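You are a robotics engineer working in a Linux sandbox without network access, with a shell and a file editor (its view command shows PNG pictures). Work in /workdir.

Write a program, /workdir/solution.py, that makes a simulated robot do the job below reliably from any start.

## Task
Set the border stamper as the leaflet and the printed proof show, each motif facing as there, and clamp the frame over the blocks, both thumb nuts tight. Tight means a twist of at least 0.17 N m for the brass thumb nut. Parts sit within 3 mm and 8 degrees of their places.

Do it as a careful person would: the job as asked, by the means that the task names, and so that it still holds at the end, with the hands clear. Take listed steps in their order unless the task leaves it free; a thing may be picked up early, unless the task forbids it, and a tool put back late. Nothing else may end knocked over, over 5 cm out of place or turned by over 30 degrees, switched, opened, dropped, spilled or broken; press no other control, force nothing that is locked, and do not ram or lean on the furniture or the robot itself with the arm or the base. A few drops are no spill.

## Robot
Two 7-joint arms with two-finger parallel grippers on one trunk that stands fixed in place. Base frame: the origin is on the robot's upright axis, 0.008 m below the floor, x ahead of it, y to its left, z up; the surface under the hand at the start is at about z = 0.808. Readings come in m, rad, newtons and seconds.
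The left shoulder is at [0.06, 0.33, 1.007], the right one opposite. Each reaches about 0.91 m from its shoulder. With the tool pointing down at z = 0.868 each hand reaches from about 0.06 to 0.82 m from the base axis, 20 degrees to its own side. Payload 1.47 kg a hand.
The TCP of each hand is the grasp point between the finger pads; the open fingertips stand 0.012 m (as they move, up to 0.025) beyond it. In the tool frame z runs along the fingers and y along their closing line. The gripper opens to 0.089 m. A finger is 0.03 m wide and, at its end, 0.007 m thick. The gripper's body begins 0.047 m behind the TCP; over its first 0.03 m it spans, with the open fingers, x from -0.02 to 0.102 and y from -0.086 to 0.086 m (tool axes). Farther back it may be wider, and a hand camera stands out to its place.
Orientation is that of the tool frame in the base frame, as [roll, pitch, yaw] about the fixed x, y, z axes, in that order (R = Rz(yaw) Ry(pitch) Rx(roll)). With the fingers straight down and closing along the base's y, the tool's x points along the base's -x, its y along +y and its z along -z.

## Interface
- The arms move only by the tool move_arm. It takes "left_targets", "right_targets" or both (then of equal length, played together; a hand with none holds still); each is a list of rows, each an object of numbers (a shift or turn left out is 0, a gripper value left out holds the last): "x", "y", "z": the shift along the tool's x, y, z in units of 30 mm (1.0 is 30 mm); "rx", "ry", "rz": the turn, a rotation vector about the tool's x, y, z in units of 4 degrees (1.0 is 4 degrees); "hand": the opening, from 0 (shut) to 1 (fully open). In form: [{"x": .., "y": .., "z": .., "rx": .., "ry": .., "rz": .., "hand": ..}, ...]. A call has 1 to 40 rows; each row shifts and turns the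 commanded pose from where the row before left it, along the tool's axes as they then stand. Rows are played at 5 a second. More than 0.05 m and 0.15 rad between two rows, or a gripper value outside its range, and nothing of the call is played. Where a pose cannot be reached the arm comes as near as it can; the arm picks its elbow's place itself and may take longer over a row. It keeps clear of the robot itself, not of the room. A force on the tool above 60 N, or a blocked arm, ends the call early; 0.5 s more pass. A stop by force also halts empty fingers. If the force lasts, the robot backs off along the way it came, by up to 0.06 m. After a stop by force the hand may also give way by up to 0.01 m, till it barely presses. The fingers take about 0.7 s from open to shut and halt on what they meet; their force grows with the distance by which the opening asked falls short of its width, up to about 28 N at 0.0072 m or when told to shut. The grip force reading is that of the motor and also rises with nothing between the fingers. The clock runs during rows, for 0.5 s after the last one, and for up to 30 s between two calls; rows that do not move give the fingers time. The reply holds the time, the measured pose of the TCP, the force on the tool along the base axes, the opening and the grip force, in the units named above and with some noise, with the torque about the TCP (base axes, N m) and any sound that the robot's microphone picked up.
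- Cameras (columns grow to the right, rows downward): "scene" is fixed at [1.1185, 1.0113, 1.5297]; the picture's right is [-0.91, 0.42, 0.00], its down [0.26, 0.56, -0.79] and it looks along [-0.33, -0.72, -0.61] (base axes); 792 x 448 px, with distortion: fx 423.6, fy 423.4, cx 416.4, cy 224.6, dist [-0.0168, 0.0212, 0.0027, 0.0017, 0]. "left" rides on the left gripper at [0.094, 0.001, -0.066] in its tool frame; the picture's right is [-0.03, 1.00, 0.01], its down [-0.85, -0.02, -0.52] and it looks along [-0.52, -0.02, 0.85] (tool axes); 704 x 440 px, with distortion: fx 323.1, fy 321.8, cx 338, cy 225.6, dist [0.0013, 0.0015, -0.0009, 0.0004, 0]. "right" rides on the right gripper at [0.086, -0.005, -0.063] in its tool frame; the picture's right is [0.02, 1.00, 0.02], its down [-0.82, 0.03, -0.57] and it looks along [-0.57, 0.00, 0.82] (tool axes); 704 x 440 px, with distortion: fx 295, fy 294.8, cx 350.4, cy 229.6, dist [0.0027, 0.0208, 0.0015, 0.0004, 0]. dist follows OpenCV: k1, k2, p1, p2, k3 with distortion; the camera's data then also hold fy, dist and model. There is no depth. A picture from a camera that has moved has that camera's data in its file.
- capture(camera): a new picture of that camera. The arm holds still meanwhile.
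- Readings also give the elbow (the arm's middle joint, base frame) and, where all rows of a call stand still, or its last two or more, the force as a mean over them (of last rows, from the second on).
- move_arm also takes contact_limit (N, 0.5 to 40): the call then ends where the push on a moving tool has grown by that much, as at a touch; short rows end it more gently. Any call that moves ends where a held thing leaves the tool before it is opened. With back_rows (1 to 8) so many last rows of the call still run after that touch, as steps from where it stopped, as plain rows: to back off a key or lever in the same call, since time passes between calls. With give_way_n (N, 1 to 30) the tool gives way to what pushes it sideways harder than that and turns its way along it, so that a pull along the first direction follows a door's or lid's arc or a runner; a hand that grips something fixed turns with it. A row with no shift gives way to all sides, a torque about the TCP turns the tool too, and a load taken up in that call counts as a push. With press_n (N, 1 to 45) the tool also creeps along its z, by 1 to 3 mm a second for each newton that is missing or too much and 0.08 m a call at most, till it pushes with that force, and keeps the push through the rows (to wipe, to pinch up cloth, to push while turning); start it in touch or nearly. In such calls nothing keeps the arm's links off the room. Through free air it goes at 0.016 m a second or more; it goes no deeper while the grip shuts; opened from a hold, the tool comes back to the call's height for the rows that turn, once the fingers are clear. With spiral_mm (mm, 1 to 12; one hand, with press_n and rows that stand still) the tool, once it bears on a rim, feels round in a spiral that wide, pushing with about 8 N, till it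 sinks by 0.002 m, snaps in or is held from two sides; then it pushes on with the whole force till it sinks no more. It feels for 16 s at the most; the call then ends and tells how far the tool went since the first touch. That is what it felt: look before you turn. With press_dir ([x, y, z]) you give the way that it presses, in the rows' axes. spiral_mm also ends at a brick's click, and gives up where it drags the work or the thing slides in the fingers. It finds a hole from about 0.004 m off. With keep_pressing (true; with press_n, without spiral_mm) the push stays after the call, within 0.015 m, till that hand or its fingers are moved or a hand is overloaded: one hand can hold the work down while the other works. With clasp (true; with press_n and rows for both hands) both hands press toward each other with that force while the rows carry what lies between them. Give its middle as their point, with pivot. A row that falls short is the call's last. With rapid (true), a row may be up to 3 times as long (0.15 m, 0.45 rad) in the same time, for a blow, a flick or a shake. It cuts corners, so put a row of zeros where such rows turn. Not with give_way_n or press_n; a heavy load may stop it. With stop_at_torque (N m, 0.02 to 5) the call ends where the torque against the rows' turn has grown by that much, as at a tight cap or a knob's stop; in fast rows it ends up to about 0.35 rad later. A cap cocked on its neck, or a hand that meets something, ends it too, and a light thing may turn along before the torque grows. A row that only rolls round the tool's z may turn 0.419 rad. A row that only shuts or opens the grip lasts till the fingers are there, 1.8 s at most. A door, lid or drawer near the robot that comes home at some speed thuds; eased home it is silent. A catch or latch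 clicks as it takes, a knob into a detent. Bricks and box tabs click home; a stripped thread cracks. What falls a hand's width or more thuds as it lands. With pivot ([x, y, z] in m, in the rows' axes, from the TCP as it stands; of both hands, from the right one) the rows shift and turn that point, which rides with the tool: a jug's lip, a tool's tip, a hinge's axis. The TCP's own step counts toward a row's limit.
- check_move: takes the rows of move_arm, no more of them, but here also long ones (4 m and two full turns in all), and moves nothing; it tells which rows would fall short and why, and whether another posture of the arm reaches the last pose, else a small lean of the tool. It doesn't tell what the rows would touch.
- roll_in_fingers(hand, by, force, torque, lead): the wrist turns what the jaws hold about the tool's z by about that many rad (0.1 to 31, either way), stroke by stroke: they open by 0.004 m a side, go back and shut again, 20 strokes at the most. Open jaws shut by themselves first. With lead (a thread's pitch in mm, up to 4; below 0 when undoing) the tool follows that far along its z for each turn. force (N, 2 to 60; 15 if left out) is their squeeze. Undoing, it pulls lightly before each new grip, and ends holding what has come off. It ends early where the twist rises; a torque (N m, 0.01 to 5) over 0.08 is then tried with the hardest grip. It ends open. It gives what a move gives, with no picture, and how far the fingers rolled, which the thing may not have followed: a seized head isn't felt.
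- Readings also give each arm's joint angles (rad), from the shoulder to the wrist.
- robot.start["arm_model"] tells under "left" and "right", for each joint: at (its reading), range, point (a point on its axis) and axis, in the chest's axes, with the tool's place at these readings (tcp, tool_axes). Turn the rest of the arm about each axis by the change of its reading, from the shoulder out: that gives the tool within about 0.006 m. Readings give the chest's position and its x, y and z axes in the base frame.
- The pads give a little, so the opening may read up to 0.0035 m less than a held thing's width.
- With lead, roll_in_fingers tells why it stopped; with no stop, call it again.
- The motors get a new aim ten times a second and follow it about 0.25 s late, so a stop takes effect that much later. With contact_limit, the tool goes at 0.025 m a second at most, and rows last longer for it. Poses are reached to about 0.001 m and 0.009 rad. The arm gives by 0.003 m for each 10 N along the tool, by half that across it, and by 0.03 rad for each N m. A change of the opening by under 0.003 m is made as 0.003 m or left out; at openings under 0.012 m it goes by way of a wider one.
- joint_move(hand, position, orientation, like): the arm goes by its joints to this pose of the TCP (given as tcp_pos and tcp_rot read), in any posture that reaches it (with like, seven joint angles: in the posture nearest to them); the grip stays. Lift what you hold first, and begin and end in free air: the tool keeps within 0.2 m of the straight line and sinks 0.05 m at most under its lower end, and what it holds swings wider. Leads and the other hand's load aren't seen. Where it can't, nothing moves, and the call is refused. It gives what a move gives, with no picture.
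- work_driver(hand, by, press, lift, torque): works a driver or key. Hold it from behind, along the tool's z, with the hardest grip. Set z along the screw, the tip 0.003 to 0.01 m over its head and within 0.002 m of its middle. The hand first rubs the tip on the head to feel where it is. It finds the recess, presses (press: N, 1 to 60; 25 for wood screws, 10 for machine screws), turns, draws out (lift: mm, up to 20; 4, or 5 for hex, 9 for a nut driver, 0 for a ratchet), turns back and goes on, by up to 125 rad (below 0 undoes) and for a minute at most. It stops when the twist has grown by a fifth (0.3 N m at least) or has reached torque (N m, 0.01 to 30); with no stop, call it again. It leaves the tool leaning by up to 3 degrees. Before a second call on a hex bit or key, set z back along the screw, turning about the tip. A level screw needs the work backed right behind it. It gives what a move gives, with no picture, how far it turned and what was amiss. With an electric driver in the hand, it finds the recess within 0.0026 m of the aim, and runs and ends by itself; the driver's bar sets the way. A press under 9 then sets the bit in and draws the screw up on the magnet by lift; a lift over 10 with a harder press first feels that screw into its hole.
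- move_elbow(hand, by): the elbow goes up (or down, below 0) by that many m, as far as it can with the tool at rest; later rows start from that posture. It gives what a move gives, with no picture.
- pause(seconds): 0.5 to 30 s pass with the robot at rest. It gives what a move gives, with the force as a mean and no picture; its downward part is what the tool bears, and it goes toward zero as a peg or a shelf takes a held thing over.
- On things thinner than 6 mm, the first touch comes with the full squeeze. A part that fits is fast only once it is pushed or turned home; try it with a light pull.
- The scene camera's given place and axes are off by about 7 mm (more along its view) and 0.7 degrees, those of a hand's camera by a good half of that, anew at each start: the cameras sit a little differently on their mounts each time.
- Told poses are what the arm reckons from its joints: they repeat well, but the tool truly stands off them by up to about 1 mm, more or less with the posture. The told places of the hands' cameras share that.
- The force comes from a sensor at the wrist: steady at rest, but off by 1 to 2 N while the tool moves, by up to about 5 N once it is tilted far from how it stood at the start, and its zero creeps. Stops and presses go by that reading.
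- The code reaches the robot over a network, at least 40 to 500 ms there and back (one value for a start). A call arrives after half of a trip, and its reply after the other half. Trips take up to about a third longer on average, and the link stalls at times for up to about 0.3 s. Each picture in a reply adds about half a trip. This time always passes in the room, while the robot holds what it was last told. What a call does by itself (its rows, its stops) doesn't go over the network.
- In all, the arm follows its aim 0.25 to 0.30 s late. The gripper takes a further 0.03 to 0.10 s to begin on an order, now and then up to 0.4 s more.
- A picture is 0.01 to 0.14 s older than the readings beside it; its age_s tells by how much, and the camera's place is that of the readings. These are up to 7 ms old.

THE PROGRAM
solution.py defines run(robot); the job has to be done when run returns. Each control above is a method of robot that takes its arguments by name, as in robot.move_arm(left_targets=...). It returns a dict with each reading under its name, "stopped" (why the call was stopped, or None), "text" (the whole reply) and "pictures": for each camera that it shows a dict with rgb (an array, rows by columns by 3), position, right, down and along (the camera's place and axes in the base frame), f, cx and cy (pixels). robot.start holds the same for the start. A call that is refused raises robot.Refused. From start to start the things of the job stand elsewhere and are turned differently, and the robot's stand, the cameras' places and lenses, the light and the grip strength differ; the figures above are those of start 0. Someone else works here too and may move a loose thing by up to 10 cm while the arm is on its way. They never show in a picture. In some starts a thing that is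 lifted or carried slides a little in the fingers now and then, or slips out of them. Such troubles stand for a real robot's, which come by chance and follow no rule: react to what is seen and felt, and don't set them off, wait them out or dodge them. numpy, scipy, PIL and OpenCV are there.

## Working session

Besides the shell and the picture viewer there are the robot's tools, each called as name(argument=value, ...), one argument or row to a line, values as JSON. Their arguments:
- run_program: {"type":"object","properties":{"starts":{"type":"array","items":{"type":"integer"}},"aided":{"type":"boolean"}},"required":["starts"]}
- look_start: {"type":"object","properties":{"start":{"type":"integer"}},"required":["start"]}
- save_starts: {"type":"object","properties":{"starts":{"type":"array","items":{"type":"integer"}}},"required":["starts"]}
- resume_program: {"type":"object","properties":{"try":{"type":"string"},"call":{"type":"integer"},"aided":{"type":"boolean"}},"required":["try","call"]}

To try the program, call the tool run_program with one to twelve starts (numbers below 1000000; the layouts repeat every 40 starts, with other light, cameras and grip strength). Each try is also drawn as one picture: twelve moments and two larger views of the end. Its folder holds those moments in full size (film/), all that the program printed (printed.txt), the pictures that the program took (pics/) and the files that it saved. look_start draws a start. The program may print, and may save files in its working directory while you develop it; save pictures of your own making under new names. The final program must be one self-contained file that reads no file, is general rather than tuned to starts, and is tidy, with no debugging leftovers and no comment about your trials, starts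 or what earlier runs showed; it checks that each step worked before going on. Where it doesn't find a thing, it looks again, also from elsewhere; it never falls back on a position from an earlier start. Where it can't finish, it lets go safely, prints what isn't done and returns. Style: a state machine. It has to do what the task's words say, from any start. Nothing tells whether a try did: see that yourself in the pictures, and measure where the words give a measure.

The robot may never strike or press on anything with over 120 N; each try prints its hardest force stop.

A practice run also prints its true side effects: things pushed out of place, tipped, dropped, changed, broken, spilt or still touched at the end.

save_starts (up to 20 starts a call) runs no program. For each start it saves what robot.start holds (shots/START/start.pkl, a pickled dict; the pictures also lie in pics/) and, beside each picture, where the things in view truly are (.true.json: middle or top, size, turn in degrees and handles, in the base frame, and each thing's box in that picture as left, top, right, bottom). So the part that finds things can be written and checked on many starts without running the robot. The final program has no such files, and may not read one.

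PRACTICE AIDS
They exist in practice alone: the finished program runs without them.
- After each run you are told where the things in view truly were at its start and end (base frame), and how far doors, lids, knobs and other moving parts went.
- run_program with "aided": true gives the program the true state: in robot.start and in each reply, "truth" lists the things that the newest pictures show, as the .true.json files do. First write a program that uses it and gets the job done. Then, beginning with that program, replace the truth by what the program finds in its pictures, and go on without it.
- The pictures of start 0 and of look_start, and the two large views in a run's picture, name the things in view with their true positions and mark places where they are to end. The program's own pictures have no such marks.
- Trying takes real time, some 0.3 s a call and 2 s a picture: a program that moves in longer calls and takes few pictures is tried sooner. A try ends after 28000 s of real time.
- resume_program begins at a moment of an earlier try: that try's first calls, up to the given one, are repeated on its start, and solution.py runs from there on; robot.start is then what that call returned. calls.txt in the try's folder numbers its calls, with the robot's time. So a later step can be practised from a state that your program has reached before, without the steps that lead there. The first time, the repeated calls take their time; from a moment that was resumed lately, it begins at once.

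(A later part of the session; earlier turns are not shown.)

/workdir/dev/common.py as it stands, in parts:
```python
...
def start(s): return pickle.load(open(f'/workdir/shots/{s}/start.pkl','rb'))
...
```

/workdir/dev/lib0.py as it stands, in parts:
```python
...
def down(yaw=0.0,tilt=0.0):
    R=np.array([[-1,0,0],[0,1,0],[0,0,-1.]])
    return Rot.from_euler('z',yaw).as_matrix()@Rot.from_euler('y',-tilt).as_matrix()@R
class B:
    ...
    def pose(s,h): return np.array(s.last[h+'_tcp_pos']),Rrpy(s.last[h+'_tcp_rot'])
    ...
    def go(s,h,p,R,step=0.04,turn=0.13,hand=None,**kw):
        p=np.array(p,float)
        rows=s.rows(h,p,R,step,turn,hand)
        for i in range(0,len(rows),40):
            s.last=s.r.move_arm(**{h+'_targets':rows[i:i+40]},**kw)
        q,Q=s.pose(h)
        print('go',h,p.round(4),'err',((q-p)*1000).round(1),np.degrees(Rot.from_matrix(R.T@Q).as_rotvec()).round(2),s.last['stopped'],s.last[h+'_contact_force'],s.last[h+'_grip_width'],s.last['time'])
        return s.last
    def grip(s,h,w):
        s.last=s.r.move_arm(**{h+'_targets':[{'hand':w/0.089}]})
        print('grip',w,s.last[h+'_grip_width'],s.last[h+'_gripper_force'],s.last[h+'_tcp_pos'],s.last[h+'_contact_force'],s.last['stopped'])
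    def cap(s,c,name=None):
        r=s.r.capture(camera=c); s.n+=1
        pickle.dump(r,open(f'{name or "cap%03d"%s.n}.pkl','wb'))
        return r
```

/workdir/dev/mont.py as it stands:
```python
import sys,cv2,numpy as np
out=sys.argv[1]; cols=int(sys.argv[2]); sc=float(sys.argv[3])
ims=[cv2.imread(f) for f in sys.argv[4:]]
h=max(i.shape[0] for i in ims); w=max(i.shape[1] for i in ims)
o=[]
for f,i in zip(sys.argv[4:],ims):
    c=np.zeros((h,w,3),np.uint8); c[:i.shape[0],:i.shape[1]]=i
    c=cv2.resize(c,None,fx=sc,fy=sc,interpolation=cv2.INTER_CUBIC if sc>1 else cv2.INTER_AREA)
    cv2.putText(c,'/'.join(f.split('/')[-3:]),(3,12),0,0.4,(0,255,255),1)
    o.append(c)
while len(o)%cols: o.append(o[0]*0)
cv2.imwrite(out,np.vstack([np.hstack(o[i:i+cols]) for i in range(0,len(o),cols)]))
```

View /workdir/view/a.png

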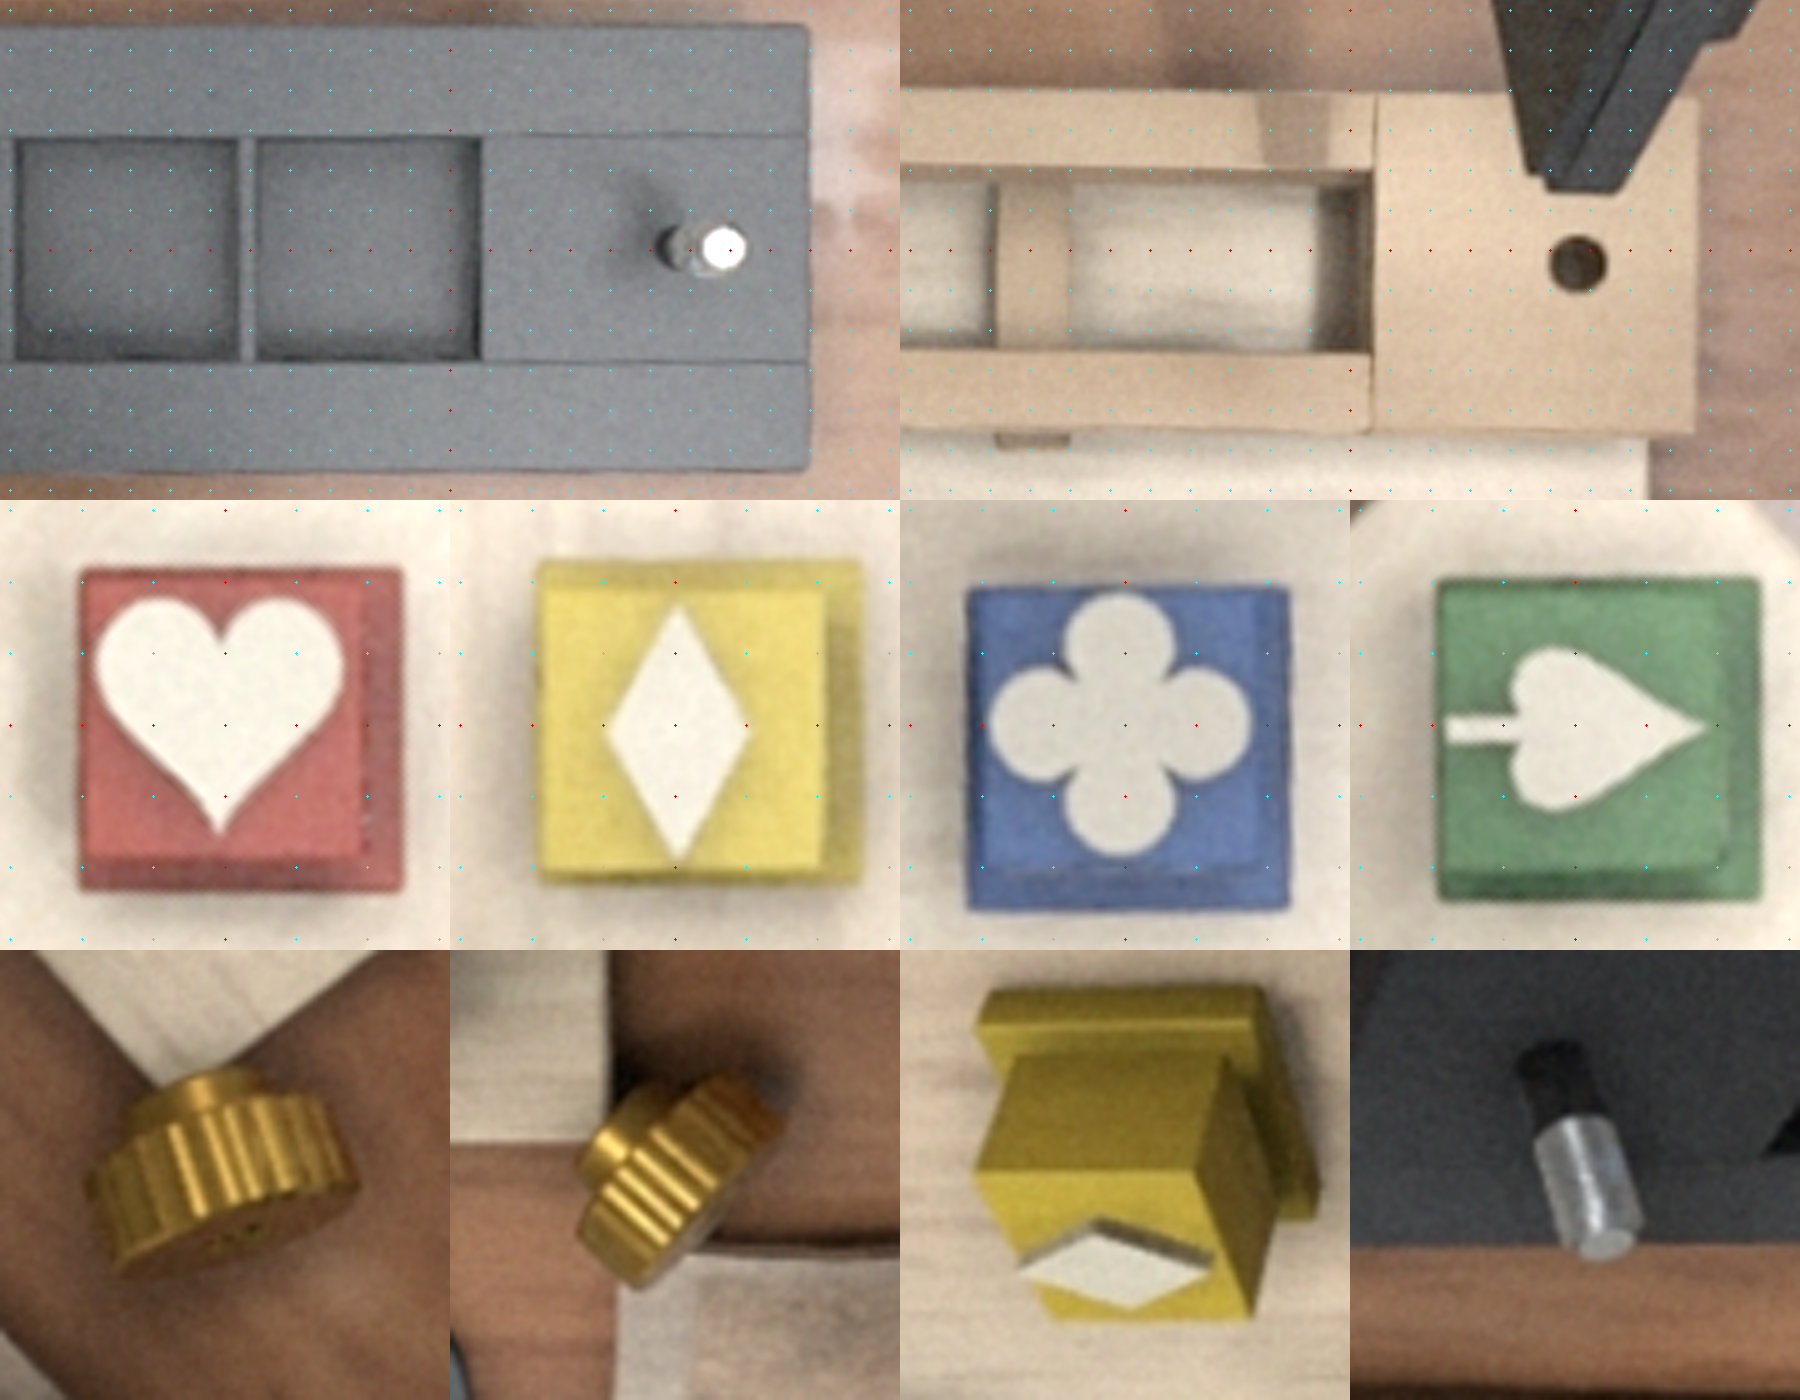

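```bash
cd /workdir; cat dev/lib0.py > solution.py; cat >> solution.py <<'E'
def run(robot):
    b=B(robot)
    T=robot.start['truth']
    bed=[t for t in T if t['name']=='stamper bed'][0]
    c=np.array(bed['centre']); z0=bed['foot_top_z'][0]
    a=np.radians(bed['yaw']);u=np.array([np.cos(a),np.sin(a),0]);v=np.array([-u[1],u[0],0])
    c[2]=z0
    Z=np.array([0,0,1.])
    def show(r):
        b.last=r
        print({k:v for k,v in r.items() if k not in('text','truth','pictures') and not k.startswith(('right','chest','head'))})
    def nut():
        print([(t['centre'],t['yaw'],t['tilt'],t['foot_top_z']) for t in b.cap('left')['truth'] if 'nut' in t['name']])
    b.go('right',[0.3,-0.45,1.15],down())
    R=down(2.4)
    p=np.array([0.434,0.065,z0])
    b.go('left',p+Z*0.12,R,hand=0.45); nut()
    b.go('left',p+Z*0.05,R,step=0.02)
    b.go('left',p+Z*0.031,R,step=0.005)
    b.grip('left',0.0)
    b.go('left',p+Z*0.09,R,step=0.01); nut()
    s=c+u*0.158
    R=down(a+np.pi)
    b.go('left',s+Z*0.09,R,step=0.02)
    b.go('left',s+Z*0.072,R,step=0.005)
    b.go('left',s+Z*0.069,R,step=0.005); nut()
    show(robot.move_arm(left_targets=[{'z':0.02}]*20,contact_limit=3)); nut()
    show(robot.move_arm(left_targets=[{'z':0.0}]*3,press_n=6,spiral_mm=2)); nut()
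    show(robot.move_arm(left_targets=[{'rz':4}]*12,press_n=5)); nut()
    for k in range(4):
        show(robot.roll_in_fingers(hand='left',by=12.6 if k==0 else 31,force=15,torque=0.25,lead=1.0)); print(b.last['text'][-500:]); nut()
    b.go('left',s+Z*0.1,b.pose('left')[1],step=0.01); nut()
E
```

```text
(no output)
```

run_program(
  starts=[25],
  aided=true,
)

```text
start 25: the program ran to its end; ended at 55 s after 29 calls; force stops 0; side effects: none; picture: runs/009_start25/film.png
truly, at the start (base frame, m): stamper bed middle [0.425, 0.547, 0.817], turned -88.0 degrees; green leaf block middle [0.335, 0.051, 0.811], turned 65.0 degrees; blue flower block middle [0.265, 0.18, 0.811], turned 178.0 degrees; green leaf block middle [0.26, 0.135, 0.811], turned -133.0 degrees; yellow diamond block middle [0.389, 0.229, 0.819], turned 179.0 degrees; red heart block middle [0.433, 0.291, 0.819], turned -135.0 degrees; yellow diamond block middle [0.491, 0.219, 0.815], turned 93.0 degrees; green leaf block middle [0.256, 0.257, 0.811], turned 72.0 degrees; blue flower block middle [0.453, 0.175, 0.819], turned -94.0 degrees; green leaf block middle [0.453, 0.126, 0.819], turned -133.0 degrees; clamp frame middle [0.341, 0.55, 0.819], turned -89.0 degrees; brass thumb nut middle [0.434, 0.065, 0.807], turned 14.0 degrees; brass thumb nut middle [0.478, 0.333, 0.811], turned 172.0 degrees; proof board middle [0.316, 0.549, 0.807], turned -89.0 degrees; spray button middle [0.657, 0.608, 0.942], slid to -0.0 (shut 0.0, open 0.005); filler flap middle [0.655, 0.596, 0.913], turned to 0.0 degrees (shut 0.0, open 125.0)
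truly, at the end (base frame, m): stamper bed middle [0.425, 0.547, 0.817], turned -88.0 degrees; green leaf block middle [0.335, 0.051, 0.811], turned 65.0 degrees; blue flower block middle [0.265, 0.18, 0.811], turned 178.0 degrees; green leaf block middle [0.26, 0.135, 0.811], turned -133.0 degrees; yellow diamond block middle [0.389, 0.229, 0.819], turned 179.0 degrees; red heart block middle [0.433, 0.291, 0.819], turned -135.0 degrees; yellow diamond block middle [0.491, 0.219, 0.815], turned 93.0 degrees; green leaf block middle [0.256, 0.257, 0.811], turned 72.0 degrees; blue flower block middle [0.453, 0.175, 0.819], turned -94.0 degrees; green leaf block middle [0.453, 0.126, 0.819], turned -133.0 degrees; clamp frame middle [0.341, 0.55, 0.819], turned -89.0 degrees; brass thumb nut middle [0.434, 0.065, 0.807], turned 14.0 degrees; brass thumb nut middle [0.478, 0.333, 0.811], turned 172.0 degrees; block board middle [0.383, 0.214, 0.804], turned -89.0 degrees; proof board middle [0.316, 0.549, 0.807], turned -89.0 degrees; silicone iron rest middle [0.673, 0.234, 0.803], turned 1.0 degrees
truly, parts that move: spray button slides from 0 (shut) to 5 (open) mm: -0 at the start, -0 to -0 on the way, -0 at the end; filler flap turns from 0 (shut) to 125 (open) degrees: 0 at the start, 0 to 0 on the way, 0 at the end
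es: 0
stopped: the jaws are shut, and hold nothing
[([0.434, 0.065, 0.807], 14.0, 0, [0.799, 0.814]), ([0.478, 0.333, 0.811], 172.0, 51, [0.794, 0.828])]
{'stopped': 'the jaws are shut, and hold nothing', 'time': 48.1, 'left_tcp_pos': [0.4257, 0.2956, 0.9821], 'left_tcp_rot': [3.141, 0.002, 0.874], 'left_contact_force': [0.1, -0.1, 0.0], 'left_mean force': [0.08, -0.07, 0.02], 'left_wrist_torque': [0.01, 0.01, 0.01], 'left_grip_width': 0.0, 'left_gripper_force': 22.4, 'left_joint angles': [-1.813, -1.658, 0.887, 2.208, 1.196, 2.164, -0.091], 'left_elbow': [0.17, 0.054, 1.0141], 'fingers rolled': 0.0, 'strokes': 0}
4495, 1.1503]
right_tcp_rot: [3.142, 0.0, -3.141]
right_contact_force: [0.1, 0.0, -0.2]
right_mean force: [0.16, 0.02, -0.25]
right_wrist_torque: [0.0, 0.01, 0.0]
right_grip_width: 0.0887
right_gripper_force: 0.1
right_joint angles: [0.902, -1.021, -0.592, 2.026, -0.546, 1.988, -2.817]
right_elbow: [-0.058, -0.5259, 1.1971]
chest position: [0.0, 0.0, 1.0069]
chest axes: [[1.0, 0.0, 0.0], [0.0, 1.0, 0.0], [0.0, 0.0, 1.0]]
fingers rolled: 0.0
strokes: 0
stopped: the jaws are shut, and hold nothing
[([0.434, 0.065, 0.807], 14.0, 0, [0.799, 0.814]), ([0.478, 0.333, 0.811], 172.0, 51, [0.794, 0.828])]
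{'stopped': 'the jaws are shut, and hold nothing', 'time': 50.9, 'left_tcp_pos': [0.4257, 0.2957, 0.9821], 'left_tcp_rot': [3.141, 0.002, 0.874], 'left_contact_force': [0.1, -0.1, 0.0], 'left_mean force': [0.09, -0.1, 0.04], 'left_wrist_torque': [0.02, 0.02, 0.01], 'left_grip_width': 0.0, 'left_gripper_force': 22.3, 'left_joint angles': [-1.813, -1.658, 0.887, 2.208, 1.196, 2.164, -0.091], 'left_elbow': [0.17, 0.054, 1.0141], 'fingers rolled': 0.0, 'strokes': 0}
95, 1.1503]
right_tcp_rot: [3.142, 0.0, -3.141]
right_contact_force: [0.1, 0.2, -0.3]
right_mean force: [0.12, 0.03, -0.27]
right_wrist_torque: [-0.03, 0.01, 0.0]
right_grip_width: 0.0887
right_gripper_force: 0.0
right_joint angles: [0.902, -1.021, -0.592, 2.026, -0.546, 1.988, -2.817]
right_elbow: [-0.058, -0.5259, 1.1971]
chest position: [0.0, 0.0, 1.0069]
chest axes: [[1.0, 0.0, 0.0], [0.0, 1.0, 0.0], [0.0, 0.0, 1.0]]
fingers rolled: 0.0
strokes: 0
stopped: the jaws are shut, and hold nothing
[([0.434, 0.065, 0.807], 14.0, 0, [0.799, 0.814]), ([0.478, 0.333, 0.811], 172.0, 51, [0.794, 0.828])]
go left [0.4305 0.3891 0.899 ] err [0.5 0.3 0.1] [-0.   -0.11 -0.11] None [0.1, -0.1, 0.1] 0.0 54.7
[([0.434, 0.065, 0.807], 14.0, 0, [0.799, 0.814]), ([0.478, 0.333, 0.811], 172.0, 51, [0.794, 0.828])]
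```

```bash
cd /workdir; d=$(ls -d runs/* | tail -1); cut -c1-1100 $d/printed.txt | grep -v '^right\|^chest' | head -24; python3 /workdir/dev/mont.py /workdir/view/a.png 3 0.9 $(ls $d/pics/*left.png | tail -10 | head -9)
```

```text
go right [ 0.3  -0.45  1.15] err [-1.3  0.7 -1. ] [-0.21 -0.    0.03] None [0.1, 0.3, 0.1] 0.0887 3.3
go left [0.434 0.065 0.919] err [ -9.  230.4  88.4] [-4.000e-02 -1.100e-01  7.548e+01] None [0.0, 0.0, -0.1] 0.0396 6.8
[([0.434, 0.065, 0.807], 14.0, 0, [0.799, 0.814]), ([0.478, 0.333, 0.811], 172.0, 51, [0.794, 0.828])]
go left [0.434 0.065 0.849] err [ -8.6 230.7 157.4] [-0.   -0.16 75.6 ] None [0.0, -0.1, -0.1] 0.0396 9.1
go left [0.434 0.065 0.83 ] err [ -8.2 229.4 176.3] [-0.   -0.16 75.48] None [0.1, 0.1, 0.1] 0.0396 11.2
grip 0.0 0.0 22.9 [0.4258, 0.2944, 1.0063] [0.2, 0.1, 0.1] None
go left [0.434 0.065 0.889] err [ -8.2 229.4 117.3] [-0.   -0.16 75.48] None [0.0, 0.0, 0.0] 0.0 13.7
[([0.434, 0.065, 0.807], 14.0, 0, [0.799, 0.814]), ([0.478, 0.333, 0.811], 172.0, 51, [0.794, 0.828])]
go left [0.4305 0.3891 0.889 ] err [ -4.7 -94.7 117.3] [-0.06 -0.14 29.97] None [0.1, 0.1, -0.1] 0.0 15.2
go left [0.4305 0.3891 0.871 ] err [ -4.2 -93.5 134.2] [-0.06 -0.14 29.97] None [0.2, 0.0, 0.1] 0.0 16.3
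go left [0.4305 0.3891 0.868 ] err [ -4.2 -93.6 137.3] [-0.06 -0.14 29.97] None [0.1, 0.0, 0.0] 0.0 17.3
[([0.434, 0.065, 0.807], 14.0, 0, [0.799, 0.814]), ([0.478, 0.333, 0.811], 172.0, 51, [0.794, 0.828])]
{'stopped': None, 'time': 22.7, 'left_tcp_pos': [0.4263, 0.2955, 1.0053], 'left_tcp_rot': [3.14, 0.002, -2.059], 'left_contact_force': [0.1, 0.2, 0.2], 'left_wrist_torque': [-0.02, 0.02, 0.01], 'left_grip_width': 0.0, 'left_gripper_force': 22.8, 'left_joint angles': [-2.328, -1.976, 0.463, 2.105, 1.379, 2.709, 3.061], 'left_elbow': [0.275, 0.1372, 0.9349], "left joints allow a turn about the tool's z of": [6.283, 0.0]}
[([0.434, 0.065, 0.807], 14.0, 0, [0.799, 0.814]), ([0.478, 0.333, 0.811], 172.0, 51, [0.794, 0.828])]
{'stopped': None, 'time': 36.0, 'left_tcp_pos': [0.4263, 0.2955, 1.0053], 'left_tcp_rot': [3.14, 0.002, -2.059], 'left_contact_force': [0.2, 0.1, 0.1], 'left_mean force': [0.12, 0.03, 0.07], 'left_wrist_torque': [-0.01, 0.04, 0.0], 'left_grip_width': 0.0, 'left_gripper_force': 22.5, 'left_joint angles': [-2.328, -1.976, 0.463, 2.105, 1.379, 2.709, 3.061], 'left_elbow': [0.275, 0.1372, 0.9349], 'left hand out of reach, approached as far as the arm can': "row 1, 2, 3 (row 1: the arm would meet the robot's body; short by 0.0 m and 0.0 rad)", "left joints allow a turn about the tool's z of": [6.283, 0.0]}
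[([0.434, 0.065, 0.807], 14.0, 0, [0.799, 0.814]), ([0.478, 0.333, 0.811], 172.0, 51, [0.794, 0.828])]
{'stopped': None, 'time': 39.7, 'left_tcp_pos': [0.4257, 0.2956, 0.9819], 'left_tcp_rot': [3.142, 0.002, 0.871], 'left_contact_force': [0.2, 0.0, 0.0], 'left_wrist_torque': [0.01, 0.03, 0.0], 'left_grip_width': 0.0, 'left_gripper_force': 22.6, 'left_joint angles': [-1.792, -1.632, 0.902, 2.211, 1.182, 2.135, -0.082], 'left_elbow': [0.1649, 0.0521, 1.0218], "left joints allow a turn about the tool's z of": [3.84, -3.316]}
[([0.434, 0.065, 0.807], 14.0, 0, [0.799, 0.814]), ([0.478, 0.333, 0.811], 172.0, 51, [0.794, 0.828])]
{'stopped': 'the jaws are shut, and hold nothing', 'time': 42.5, 'left_tcp_pos': [0.4257, 0.2956, 0.9821], 'left_tcp_rot': [3.141, 0.002, 0.874], 'left_contact_force': [0.1, -0.1, 0.0], 'left_mean force': [0.1, -0.08, 0.01], 'left_wrist_torque': [0.02, 0.01, 0.0], 'left_grip_width': 0.0, 'left_gripper_force': 23.0, 'left_joint angles': [-1.813, -1.658, 0.887, 2.208, 1.196, 2.164, -0.091], 'left_elbow': [0.17, 0.054, 1.0141], 'fingers rolled': 0.0, 'strokes': 0}
5, 1.1503]
fingers rolled: 0.0
strokes: 0
stopped: the jaws are shut, and hold nothing
[([0.434, 0.065, 0.807], 14.0, 0, [0.799, 0.814]), ([0.478, 0.333, 0.811], 172.0, 51, [0.794, 0.828])]
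```

View /workdir/view/a.png

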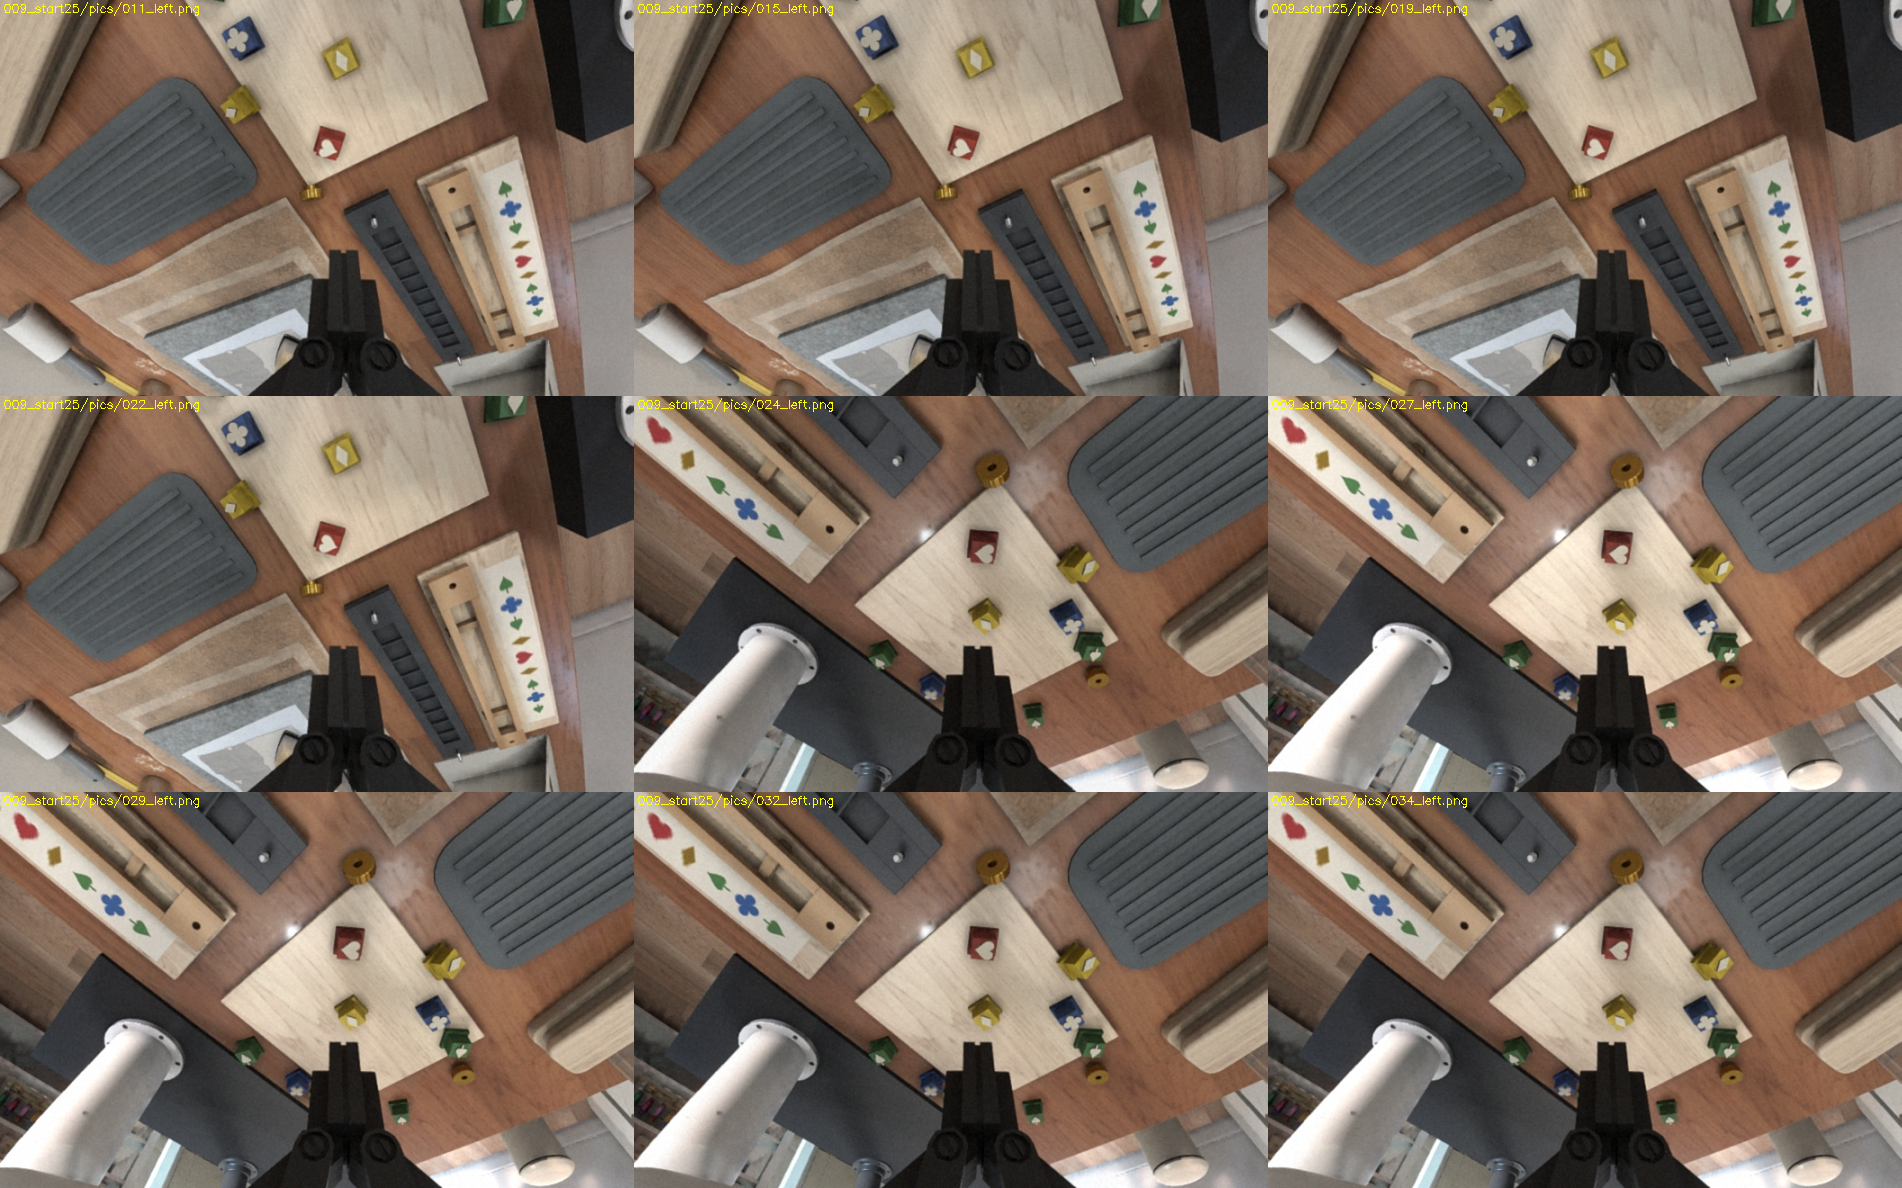

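```bash
mkdir -p /workdir/src; cd /workdir; cat > src/10_base.py <<'E'
"""Sets the border stamper after its printed proof and clamps it with frame and thumb nuts.

Lengths are in metres and angles in radians; a pose is a 4 x 4 matrix in the base frame.
The file runs from geometry over seeing, moving and planning to the state machine, Job.
"""
import copy
import itertools
from dataclasses import dataclass

import cv2
import numpy as np
from scipy import ndimage
from scipy.spatial.transform import Rotation

MM = 0.001
DEG = np.pi / 180
X, Y, Z = np.eye(3)


# ---------------------------------------------------------------- geometry

def unit(v):
    return v / np.maximum(np.linalg.norm(v, axis=-1, keepdims=True), 1e-12)


def dot(a, b):
    return (a * b).sum(-1)


def wrap(angle):
    return (angle + np.pi) % (2 * np.pi) - np.pi


def shift(x=0.0, y=0.0, z=0.0):
    pose = np.eye(4)
    pose[:3, 3] = x, y, z
    return pose


def turn(vector):
    pose = np.eye(4)
    pose[:3, :3] = cv2.Rodrigues(np.array(vector, float))[0]
    return pose


def flat_pose(position, yaw):
    return shift(*position) @ turn(Z * yaw)


def inv(pose):
    return np.linalg.inv(pose)


def apply(pose, points):
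    """Points through one pose, or through each pose of a stack."""
    moved = np.asarray(points) @ np.swapaxes(pose[..., :3, :3], -1, -2)
    return moved + (pose[:3, 3] if pose.ndim == 2 else pose[..., None, :3, 3])


def place_of(pose):
    return pose[..., :3, 3]


def yaw_of(pose):
    return np.arctan2(pose[..., 1, 0], pose[..., 0, 0])


def tilt_of(pose):
    return np.arccos(np.clip(pose[..., 2, 2], -1, 1))


def turn_of(pose):
    return Rotation.from_matrix(pose[:3, :3]).as_rotvec()


def gap(a, b):
    """Distance and angle between two poses."""
    step = inv(a) @ b
    return np.linalg.norm(place_of(step)), np.linalg.norm(turn_of(step))


def swing(a, b):
    """Rotation vector of the shortest turn from direction a to direction b."""
    axis = np.cross(a, b)
    if np.linalg.norm(axis) < 1e-9:
        return np.zeros(3) if a @ b > 0 else np.pi * unit(np.cross(a, np.roll(a, 1) + X))
    return unit(axis) * np.arctan2(np.linalg.norm(axis), a @ b)


def at_height(pose, z):
    return shift(z=z - pose[2, 3]) @ pose


def grid(*axes):
    return np.stack(np.meshgrid(*axes, indexing="ij"), -1).reshape(-1, len(axes))


@dataclass
class Box:
    """A box between two corners, given in the axes of a pose."""
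    pose: np.ndarray
    low: np.ndarray
    high: np.ndarray

    @classmethod
    def slab(cls, length, width, bottom, top, x=0.0, y=0.0):
        return cls(np.eye(4), np.array([x - length / 2, y - width / 2, bottom]),
                   np.array([x + length / 2, y + width / 2, top]))

    def at(self, pose):
        return Box(pose @ self.pose, self.low, self.high)

    def corners(self):
        return apply(self.pose, grid(*zip(self.low, self.high)))

    def distance(self, points, axes=3):
        """Signed distance of points; with two axes, that from the box's outline."""
        local = apply(inv(self.pose), points)
        out = np.maximum(self.low - local, local - self.high)[..., :axes]
        return np.linalg.norm(np.maximum(out, 0), axis=-1) + np.minimum(out.max(-1), 0)


class Setback(Exception):
    """A step did not work out; the job looks at the table anew and goes on from there."""


class Stuck(Exception):
    """The job cannot be finished."""


E
cat > src/50_hand.py <<'E'
# ---------------------------------------------------------------- the arms

OPEN = 0.089
FINGER_WIDTH = 0.031


def fingertip(opening):
    """How far the fingertips stand beyond the TCP; they ride on swinging links."""
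    return np.sqrt(0.055 ** 2 - (opening / 2 - 0.0089) ** 2) - 0.0297


def finger_boxes(opening):
    """Tips, shanks and links of both fingers, in the tool's axes."""
    tip = fingertip(opening)
    return [Box.slab(FINGER_WIDTH, outer - inner, tip - back, tip - front,
                     y=side * (opening + inner + outer) / 2)
            for side in (1, -1)
            for inner, outer, front, back in ((0, 0.007, 0, 0.015), (0, 0.014, 0.015, 0.037),
                                              (0, 0.024, 0.037, 0.05), (0, 0.045, 0.05, 0.08))]


def tool_pose(position, heading, lean=0.0):
    """The tool pointing down, its camera side towards heading, its fingers leaning out that way."""
    return flat_pose(position, heading) @ turn(X * np.pi) @ turn(Y * lean)


class Arm:
    """Tells the posture in which an arm, with its elbow up, holds the tool at a pose."""

    def __init__(self, model, chest):
        points, axes = np.array(model["point"]), np.array(model["axis"])
        tool_z = unit(np.array(model["tcp"]) - points[6])
        hand = np.array(model["tcp"]) - points[5]
        self.shoulder = points[1] + chest
        self.upper = np.linalg.norm(points[3] - points[1])
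        self.fore = np.linalg.norm(points[5] - points[3])
        self.hand_length = hand @ tool_z
        self.hand_offset = np.linalg.norm(np.cross(hand, tool_z))
        self.upper_kink = np.arccos(abs(unit(points[3] - points[1]) @ axes[2]))
        self.fore_kink = np.arccos(abs(unit(points[5] - points[3]) @ axes[4]))
        self.sense = np.sign(axes[6] @ tool_z)

    def posture(self, poses):
        """Joint angles, and the distance from shoulder to wrist."""
        tool_x, tool_z = poses[..., :3, 0], poses[..., :3, 2]
        flange = place_of(poses) - self.hand_length * tool_z - self.shoulder
        forearm = unit(flange * (1, 1, 0))
        for _ in range(8):
            outward = unit(forearm - dot(forearm, tool_z)[..., None] * tool_z)
            wrist = flange - self.hand_offset * outward
            span = np.linalg.norm(wrist, axis=-1)
            rise = np.arcsin(wrist[..., 2] / span)
            drop = rise - self._corner(self.fore, span, self.upper) - self.fore_kink
            ahead = unit(wrist * (1, 1, 0))
            forearm = ahead * np.cos(drop)[..., None] + Z * np.sin(drop)[..., None]
        lift = rise + self._corner(self.upper, span, self.fore) + self.upper_kink
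        side = np.cross(Z, ahead)
        joints = np.stack([
            self.sense * np.arctan2(ahead[..., 1], ahead[..., 0]),
            np.pi / 2 - lift,
            np.zeros_like(lift),
            lift - drop,
            self.sense * np.arctan2(dot(tool_z, side), dot(tool_z, np.cross(side, forearm))),
            np.arccos(np.clip(dot(forearm, tool_z), -1, 1)),
            self.sense * np.arctan2(dot(np.cross(outward, tool_x), tool_z), dot(outward, tool_x))], -1)
        return joints, span

    @staticmethod
    def _corner(a, b, opposite):
        return np.arccos(np.clip((a * a + b * b - opposite * opposite) / (2 * a * b), -1, 1))

    def ease(self, poses):
        """1 for a pose well within reach, falling through 0 at the limits."""
        joints, span = self.posture(poses)
        margins = [(self.upper + self.fore - 0.009 - span) / 0.04, (span - 0.17) / 0.05,
                   (joints[..., 5] - 0.3) / 0.3, (1.7 - abs(joints[..., 4])) / 0.5,
                   (2.75 - abs(joints[..., 6])) / 0.7]
        return np.minimum(np.min(margins, axis=0), 1)


class Hand:
    """Moves one hand and keeps its latest readings."""

    def __init__(self, robot, name):
        self.robot, self.name, self.reading = robot, name, robot.start
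        self.arm = Arm(robot.start["arm_model"][name], np.array(robot.start["chest position"]))
        self.side = np.sign(self.arm.shoulder[1])
        self.mount_error = np.eye(4)
        self.load = None

    def read(self, key):
        return np.array(self.reading[f"{self.name}_{key}"])

    @property
    def pose(self):
        return shift(*self.read("tcp_pos")) @ turn(Rotation.from_euler("xyz", self.read("tcp_rot")).as_rotvec())

    @property
    def opening(self):
        return float(self.read("grip_width"))

    def call(self, control, **arguments):
        self.reading = getattr(self.robot, control)(**arguments)
        return self.reading["stopped"]

    def rows(self, rows, **options):
        return self.call("move_arm", **{f"{self.name}_targets": rows}, **options)

    def follow(self, poses, opening=None, **options):
        """Runs through closely spaced poses; gives the reason if it was stopped."""
        rows = []
        for before, after in zip([self.pose] + poses, poses):
            step = inv(before) @ after
            values = np.r_[place_of(step) / 0.03, turn_of(step) / (4 * DEG)]
            rows.append(dict(zip(("x", "y", "z", "rx", "ry", "rz"), map(float, values))))
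        if opening is not None:
            rows[0]["hand"] = float(min(opening / OPEN, 1))
        for first in range(0, len(rows), 40):
            stopped = self.rows(rows[first:first + 40], **options)
            if stopped:
                return stopped
        return None

    def way(self, start, goal, pace=0.04, roll=None):
        """Poses from start to goal, turning the way round that the wrist's range allows."""
        lean = swing(start[:3, 2], goal[:3, 2])
        twist = turn_of(inv(turn(lean) @ start) @ goal)[2]
        rolls = self.arm.posture(np.array([start, goal]))[0][:, 6]
        wanted = self.arm.sense * (rolls[1] - (rolls[0] if roll is None else roll))
        twist = wanted + wrap(twist - wanted)
        travel = place_of(goal) - place_of(start)
        count = int(np.ceil(max(np.linalg.norm(travel) / pace, np.hypot(np.linalg.norm(lean), twist) / 0.14, 1)))
        rotation = shift(*-place_of(start)) @ start
        return [shift(*place_of(start) + s * travel) @ turn(s * lean) @ rotation @ turn(s * twist * Z)
                for s in np.arange(1, count + 1) / count]

    def move(self, *goals, pace=0.04, opening=None, **options):
        """Goes through free air by straight legs."""
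        poses = self.way(self.pose, goals[0], pace, self.read("joint angles")[6])
        for start, goal in zip(goals, goals[1:]):
            poses += self.way(start, goal, pace)
        stopped = self.follow(poses, opening, **options)
        distance, angle = gap(self.pose, goals[-1])
        if stopped or distance > 0.012 or angle > 0.08:
            raise Setback(f"the {self.name} hand did not arrive: {stopped or 'out of reach'}")

    def settle(self, goal, within=0.4 * MM):
        """Corrects what is left of a move's error."""
        for _ in range(4):
            distance, angle = gap(self.pose, goal)
            if np.linalg.norm((place_of(self.pose) - place_of(goal))[:2]) < within and distance < 2 * MM and angle < 0.012:
                return
            self.move(goal, pace=0.01)

    def feel(self, goal, force=3.0, pace=0.002):
        """Goes slowly towards a goal; tells whether it touched something on the way."""
        return bool(self.follow(self.way(self.pose, goal, pace), contact_limit=force))

    def grip(self, opening):
        self.rows([{"hand": float(min(opening / OPEN, 1))}])


E
cat > dev/exp1.py <<'E'
import pickle
def run(robot):
    L=Hand(robot,'left');R=Hand(robot,'right')
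    T=robot.start['truth']
    bed=[t for t in T if t['name']=='stamper bed'][0]
    z0=bed['foot_top_z'][0]
    B=flat_pose(bed['centre'][:2]+[z0],bed['yaw']*DEG)
    n=[0]
    def show():
        print({k:v for k,v in L.reading.items() if k not in('text','truth','pictures','left_elbow') and not k.startswith(('right','chest','head'))}, L.arm.posture(L.pose)[0].round(2))
    def nut():
        r=robot.capture(camera='left');n[0]+=1;pickle.dump((r,L.reading),open('cap%03d.pkl'%n[0],'wb'))
        print([(t['centre'],t['yaw'],t['tilt'],t['foot_top_z']) for t in r['truth'] if 'nut' in t['name']][:1],[t for t in r['truth'] if t['name'] in('leaflet','proof board')] if n[0]<3 else '')
    R.move(tool_pose([0.25,-0.52,1.17],-1.5))
    L.move(tool_pose([0.35,0.6,1.15],-1.0));show()
    for y in (0.83,0.95):
        L.move(tool_pose([0.13,y,1.15],np.pi,-0.6));show()
        L.move(tool_pose([0.15,y,1.0],np.pi,-0.6));show();nut()
        L.move(tool_pose([0.13,y,1.15],np.pi,-0.6))
    L.move(tool_pose([0.35,0.6,1.15],0))
    p=np.array([0.434,0.065,z0])
    L.move(tool_pose(p+Z*0.08,-0.6),opening=0.04);nut()
    L.move(tool_pose(p+Z*0.031,-0.6),pace=0.01);L.settle(tool_pose(p+Z*0.031,-0.6))
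    L.grip(0);show()
    s=apply(B,[0.158,0,0]);h=yaw_of(B)
    L.move(tool_pose(p+Z*0.09,-0.6),tool_pose(s+Z*0.09,1.2),tool_pose(s+Z*0.068,1.2));L.settle(tool_pose(s+Z*0.068,1.2));nut()
    L.feel(tool_pose(s+Z*0.045,1.2),pace=0.001);show();nut()
    L.rows([{'z':0.0}]*3,press_n=6,spiral_mm=2);show(); nut()
    L.rows([{'rz':4}]*10,press_n=5);show(); nut()
    for k in range(4):
        L.call('roll_in_fingers',hand='left',by=12.6 if k==0 else 31,force=15,torque=0.25,lead=1.0);show(); nut()
        if L.reading['stopped'] and k: break
    L.move(shift(z=0.05)@L.pose);nut()
E
cat src/10_base.py src/50_hand.py dev/exp1.py > solution.py
```

```text
(no output)
```

run_program(
  starts=[25],
  aided=true,
)

```text
start 25: the program ran to its end; ended at 232 s after 38 calls; force stops 0; side effects: none; picture: runs/010_start25/film.png
truly, at the start (base frame, m): stamper bed middle [0.425, 0.547, 0.817], turned -88.0 degrees; green leaf block middle [0.335, 0.051, 0.811], turned 65.0 degrees; blue flower block middle [0.265, 0.18, 0.811], turned 178.0 degrees; green leaf block middle [0.26, 0.135, 0.811], turned -133.0 degrees; yellow diamond block middle [0.389, 0.229, 0.819], turned 179.0 degrees; red heart block middle [0.433, 0.291, 0.819], turned -135.0 degrees; yellow diamond block middle [0.491, 0.219, 0.815], turned 93.0 degrees; green leaf block middle [0.256, 0.257, 0.811], turned 72.0 degrees; blue flower block middle [0.453, 0.175, 0.819], turned -94.0 degrees; green leaf block middle [0.453, 0.126, 0.819], turned -133.0 degrees; clamp frame middle [0.341, 0.55, 0.819], turned -89.0 degrees; brass thumb nut middle [0.434, 0.065, 0.807], turned 14.0 degrees; brass thumb nut middle [0.478, 0.333, 0.811], turned 172.0 degrees; proof board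 middle [0.316, 0.549, 0.807], turned -89.0 degrees; spray button middle [0.657, 0.608, 0.942], slid to -0.0 (shut 0.0, open 0.005); filler flap middle [0.655, 0.596, 0.913], turned to 0.0 degrees (shut 0.0, open 125.0)
truly, at the end (base frame, m): stamper bed middle [0.422, 0.548, 0.817], turned -89.0 degrees; green leaf block middle [0.335, 0.051, 0.811], turned 65.0 degrees; blue flower block middle [0.265, 0.18, 0.811], turned 178.0 degrees; green leaf block middle [0.26, 0.135, 0.811], turned -133.0 degrees; yellow diamond block middle [0.389, 0.229, 0.819], turned 179.0 degrees; red heart block middle [0.433, 0.291, 0.819], turned -135.0 degrees; yellow diamond block middle [0.491, 0.219, 0.815], turned 93.0 degrees; green leaf block middle [0.256, 0.257, 0.811], turned 72.0 degrees; blue flower block middle [0.453, 0.175, 0.819], turned -94.0 degrees; green leaf block middle [0.453, 0.126, 0.819], turned -133.0 degrees; clamp frame middle [0.341, 0.55, 0.819], turned -89.0 degrees; brass thumb nut middle [0.425, 0.39, 0.831], turned 116.0 degrees; brass thumb nut middle [0.478, 0.333, 0.811], turned 172.0 degrees; block board middle [0.383, 0.214, 0.804], turned -89.0 degrees; proof board middle [0.316, 0.549, 0.807], turned -89.0 degrees; silicone iron rest middle [0.673, 0.234, 0.803], turned 1.0 degrees
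truly, parts that move: spray button slides from 0 (shut) to 5 (open) mm: -0 at the start, -0 to -0 on the way, -0 at the end; filler flap turns from 0 (shut) to 125 (open) degrees: 0 at the start, 0 to 0 on the way, 0 at the end; steam dial turns from 0 (shut) to 120 (open) degrees: 0 at the start, 0 to 0 on the way, 0 at the end
4.92], 'left_wrist_torque': [0.13, 0.05, -0.01], 'left_grip_width': 0.0252, 'left_gripper_force': 27.7, 'left_joint angles': [-0.565, -0.183, 0.408, 2.56, 0.105, 0.744, 0.946], "left joints allow a turn about the tool's z of": [4.014, -2.793], 'the left tool went since the first touch': [-0.0045, -0.0001, -0.0004]} [-0.16 -0.17  0.    2.56 -0.    0.74  1.03]
[([0.426, 0.39, 0.837], 114.0, 0, [0.829, 0.844])] 
{'stopped': None, 'time': 83.6, 'left_tcp_pos': [0.4258, 0.3896, 0.8593], 'left_tcp_rot': [-3.137, 0.0, -1.611], 'left_contact_force': [2.9, 0.6, 5.6], 'left_wrist_torque': [-0.07, -0.01, 0.02], 'left_grip_width': 0.0252, 'left_gripper_force': 27.7, 'left_joint angles': [-0.258, -0.164, 0.096, 2.56, 0.026, 0.74, -1.792], "left joints allow a turn about the tool's z of": [1.222, -5.585]} [-0.16 -0.16  0.    2.56  0.    0.74 -1.77]
[([0.426, 0.39, 0.836], -46.0, 0, [0.829, 0.844])] 
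{'stopped': None, 'time': 133.0, 'left_tcp_pos': [0.4254, 0.39, 0.8578], 'left_tcp_rot': [3.141, 0.003, -1.643], 'left_contact_force': [0.1, -0.2, 0.1], 'left_mean force': [0.24, -0.12, -0.33], 'left_wrist_torque': [0.03, 0.01, 0.0], 'left_grip_width': 0.0383, 'left_gripper_force': 0.0, 'left_joint angles': [-0.035, -0.159, -0.127, 2.557, -0.035, 0.742, -1.778], 'fingers rolled': 12.601, 'strokes': 5} [-0.16 -0.16  0.    2.56 -0.    0.74 -1.8 ]
[([0.426, 0.39, 0.834], -48.0, 0, [0.827, 0.842])] 
{'stopped': None, 'time': 193.7, 'left_tcp_pos': [0.4259, 0.3901, 0.8551], 'left_tcp_rot': [3.14, 0.007, -2.529], 'left_contact_force': [-0.1, 0.0, 0.1], 'left_mean force': [-0.05, -0.16, 0.04], 'left_wrist_torque': [0.01, -0.01, 0.01], 'left_grip_width': 0.0383, 'left_gripper_force': 0.1, 'left_joint angles': [0.117, -0.159, -0.281, 2.562, -0.073, 0.73, -2.634], 'fingers rolled': 16.581, 'strokes': 6} [-0.16 -0.15  0.    2.56 -0.01  0.73 -2.68]
[([0.425, 0.39, 0.832], 81.0, 0, [0.824, 0.839])] 
{'stopped': 'the twist at the wrist rose to the torque asked for', 'time': 229.7, 'left_tcp_pos': [0.4254, 0.39, 0.8541], 'left_tcp_rot': [-3.135, -0.002, -1.381], 'left_contact_force': [0.1, 0.0, 0.2], 'left_mean force': [-0.01, 0.03, 0.22], 'left_wrist_torque': [0.0, 0.02, 0.01], 'left_grip_width': 0.0383, 'left_gripper_force': 0.0, 'left_joint angles': [0.031, -0.157, -0.197, 2.569, -0.044, 0.721, -1.51], 'fingers rolled': 5.777, 'strokes': 4} [-0.16 -0.15  0.    2.57  0.    0.72 -1.55]
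[([0.425, 0.39, 0.831], 116.0, 0, [0.823, 0.838])] 
[([0.425, 0.39, 0.831], 116.0, 0, [0.823, 0.838])]
```

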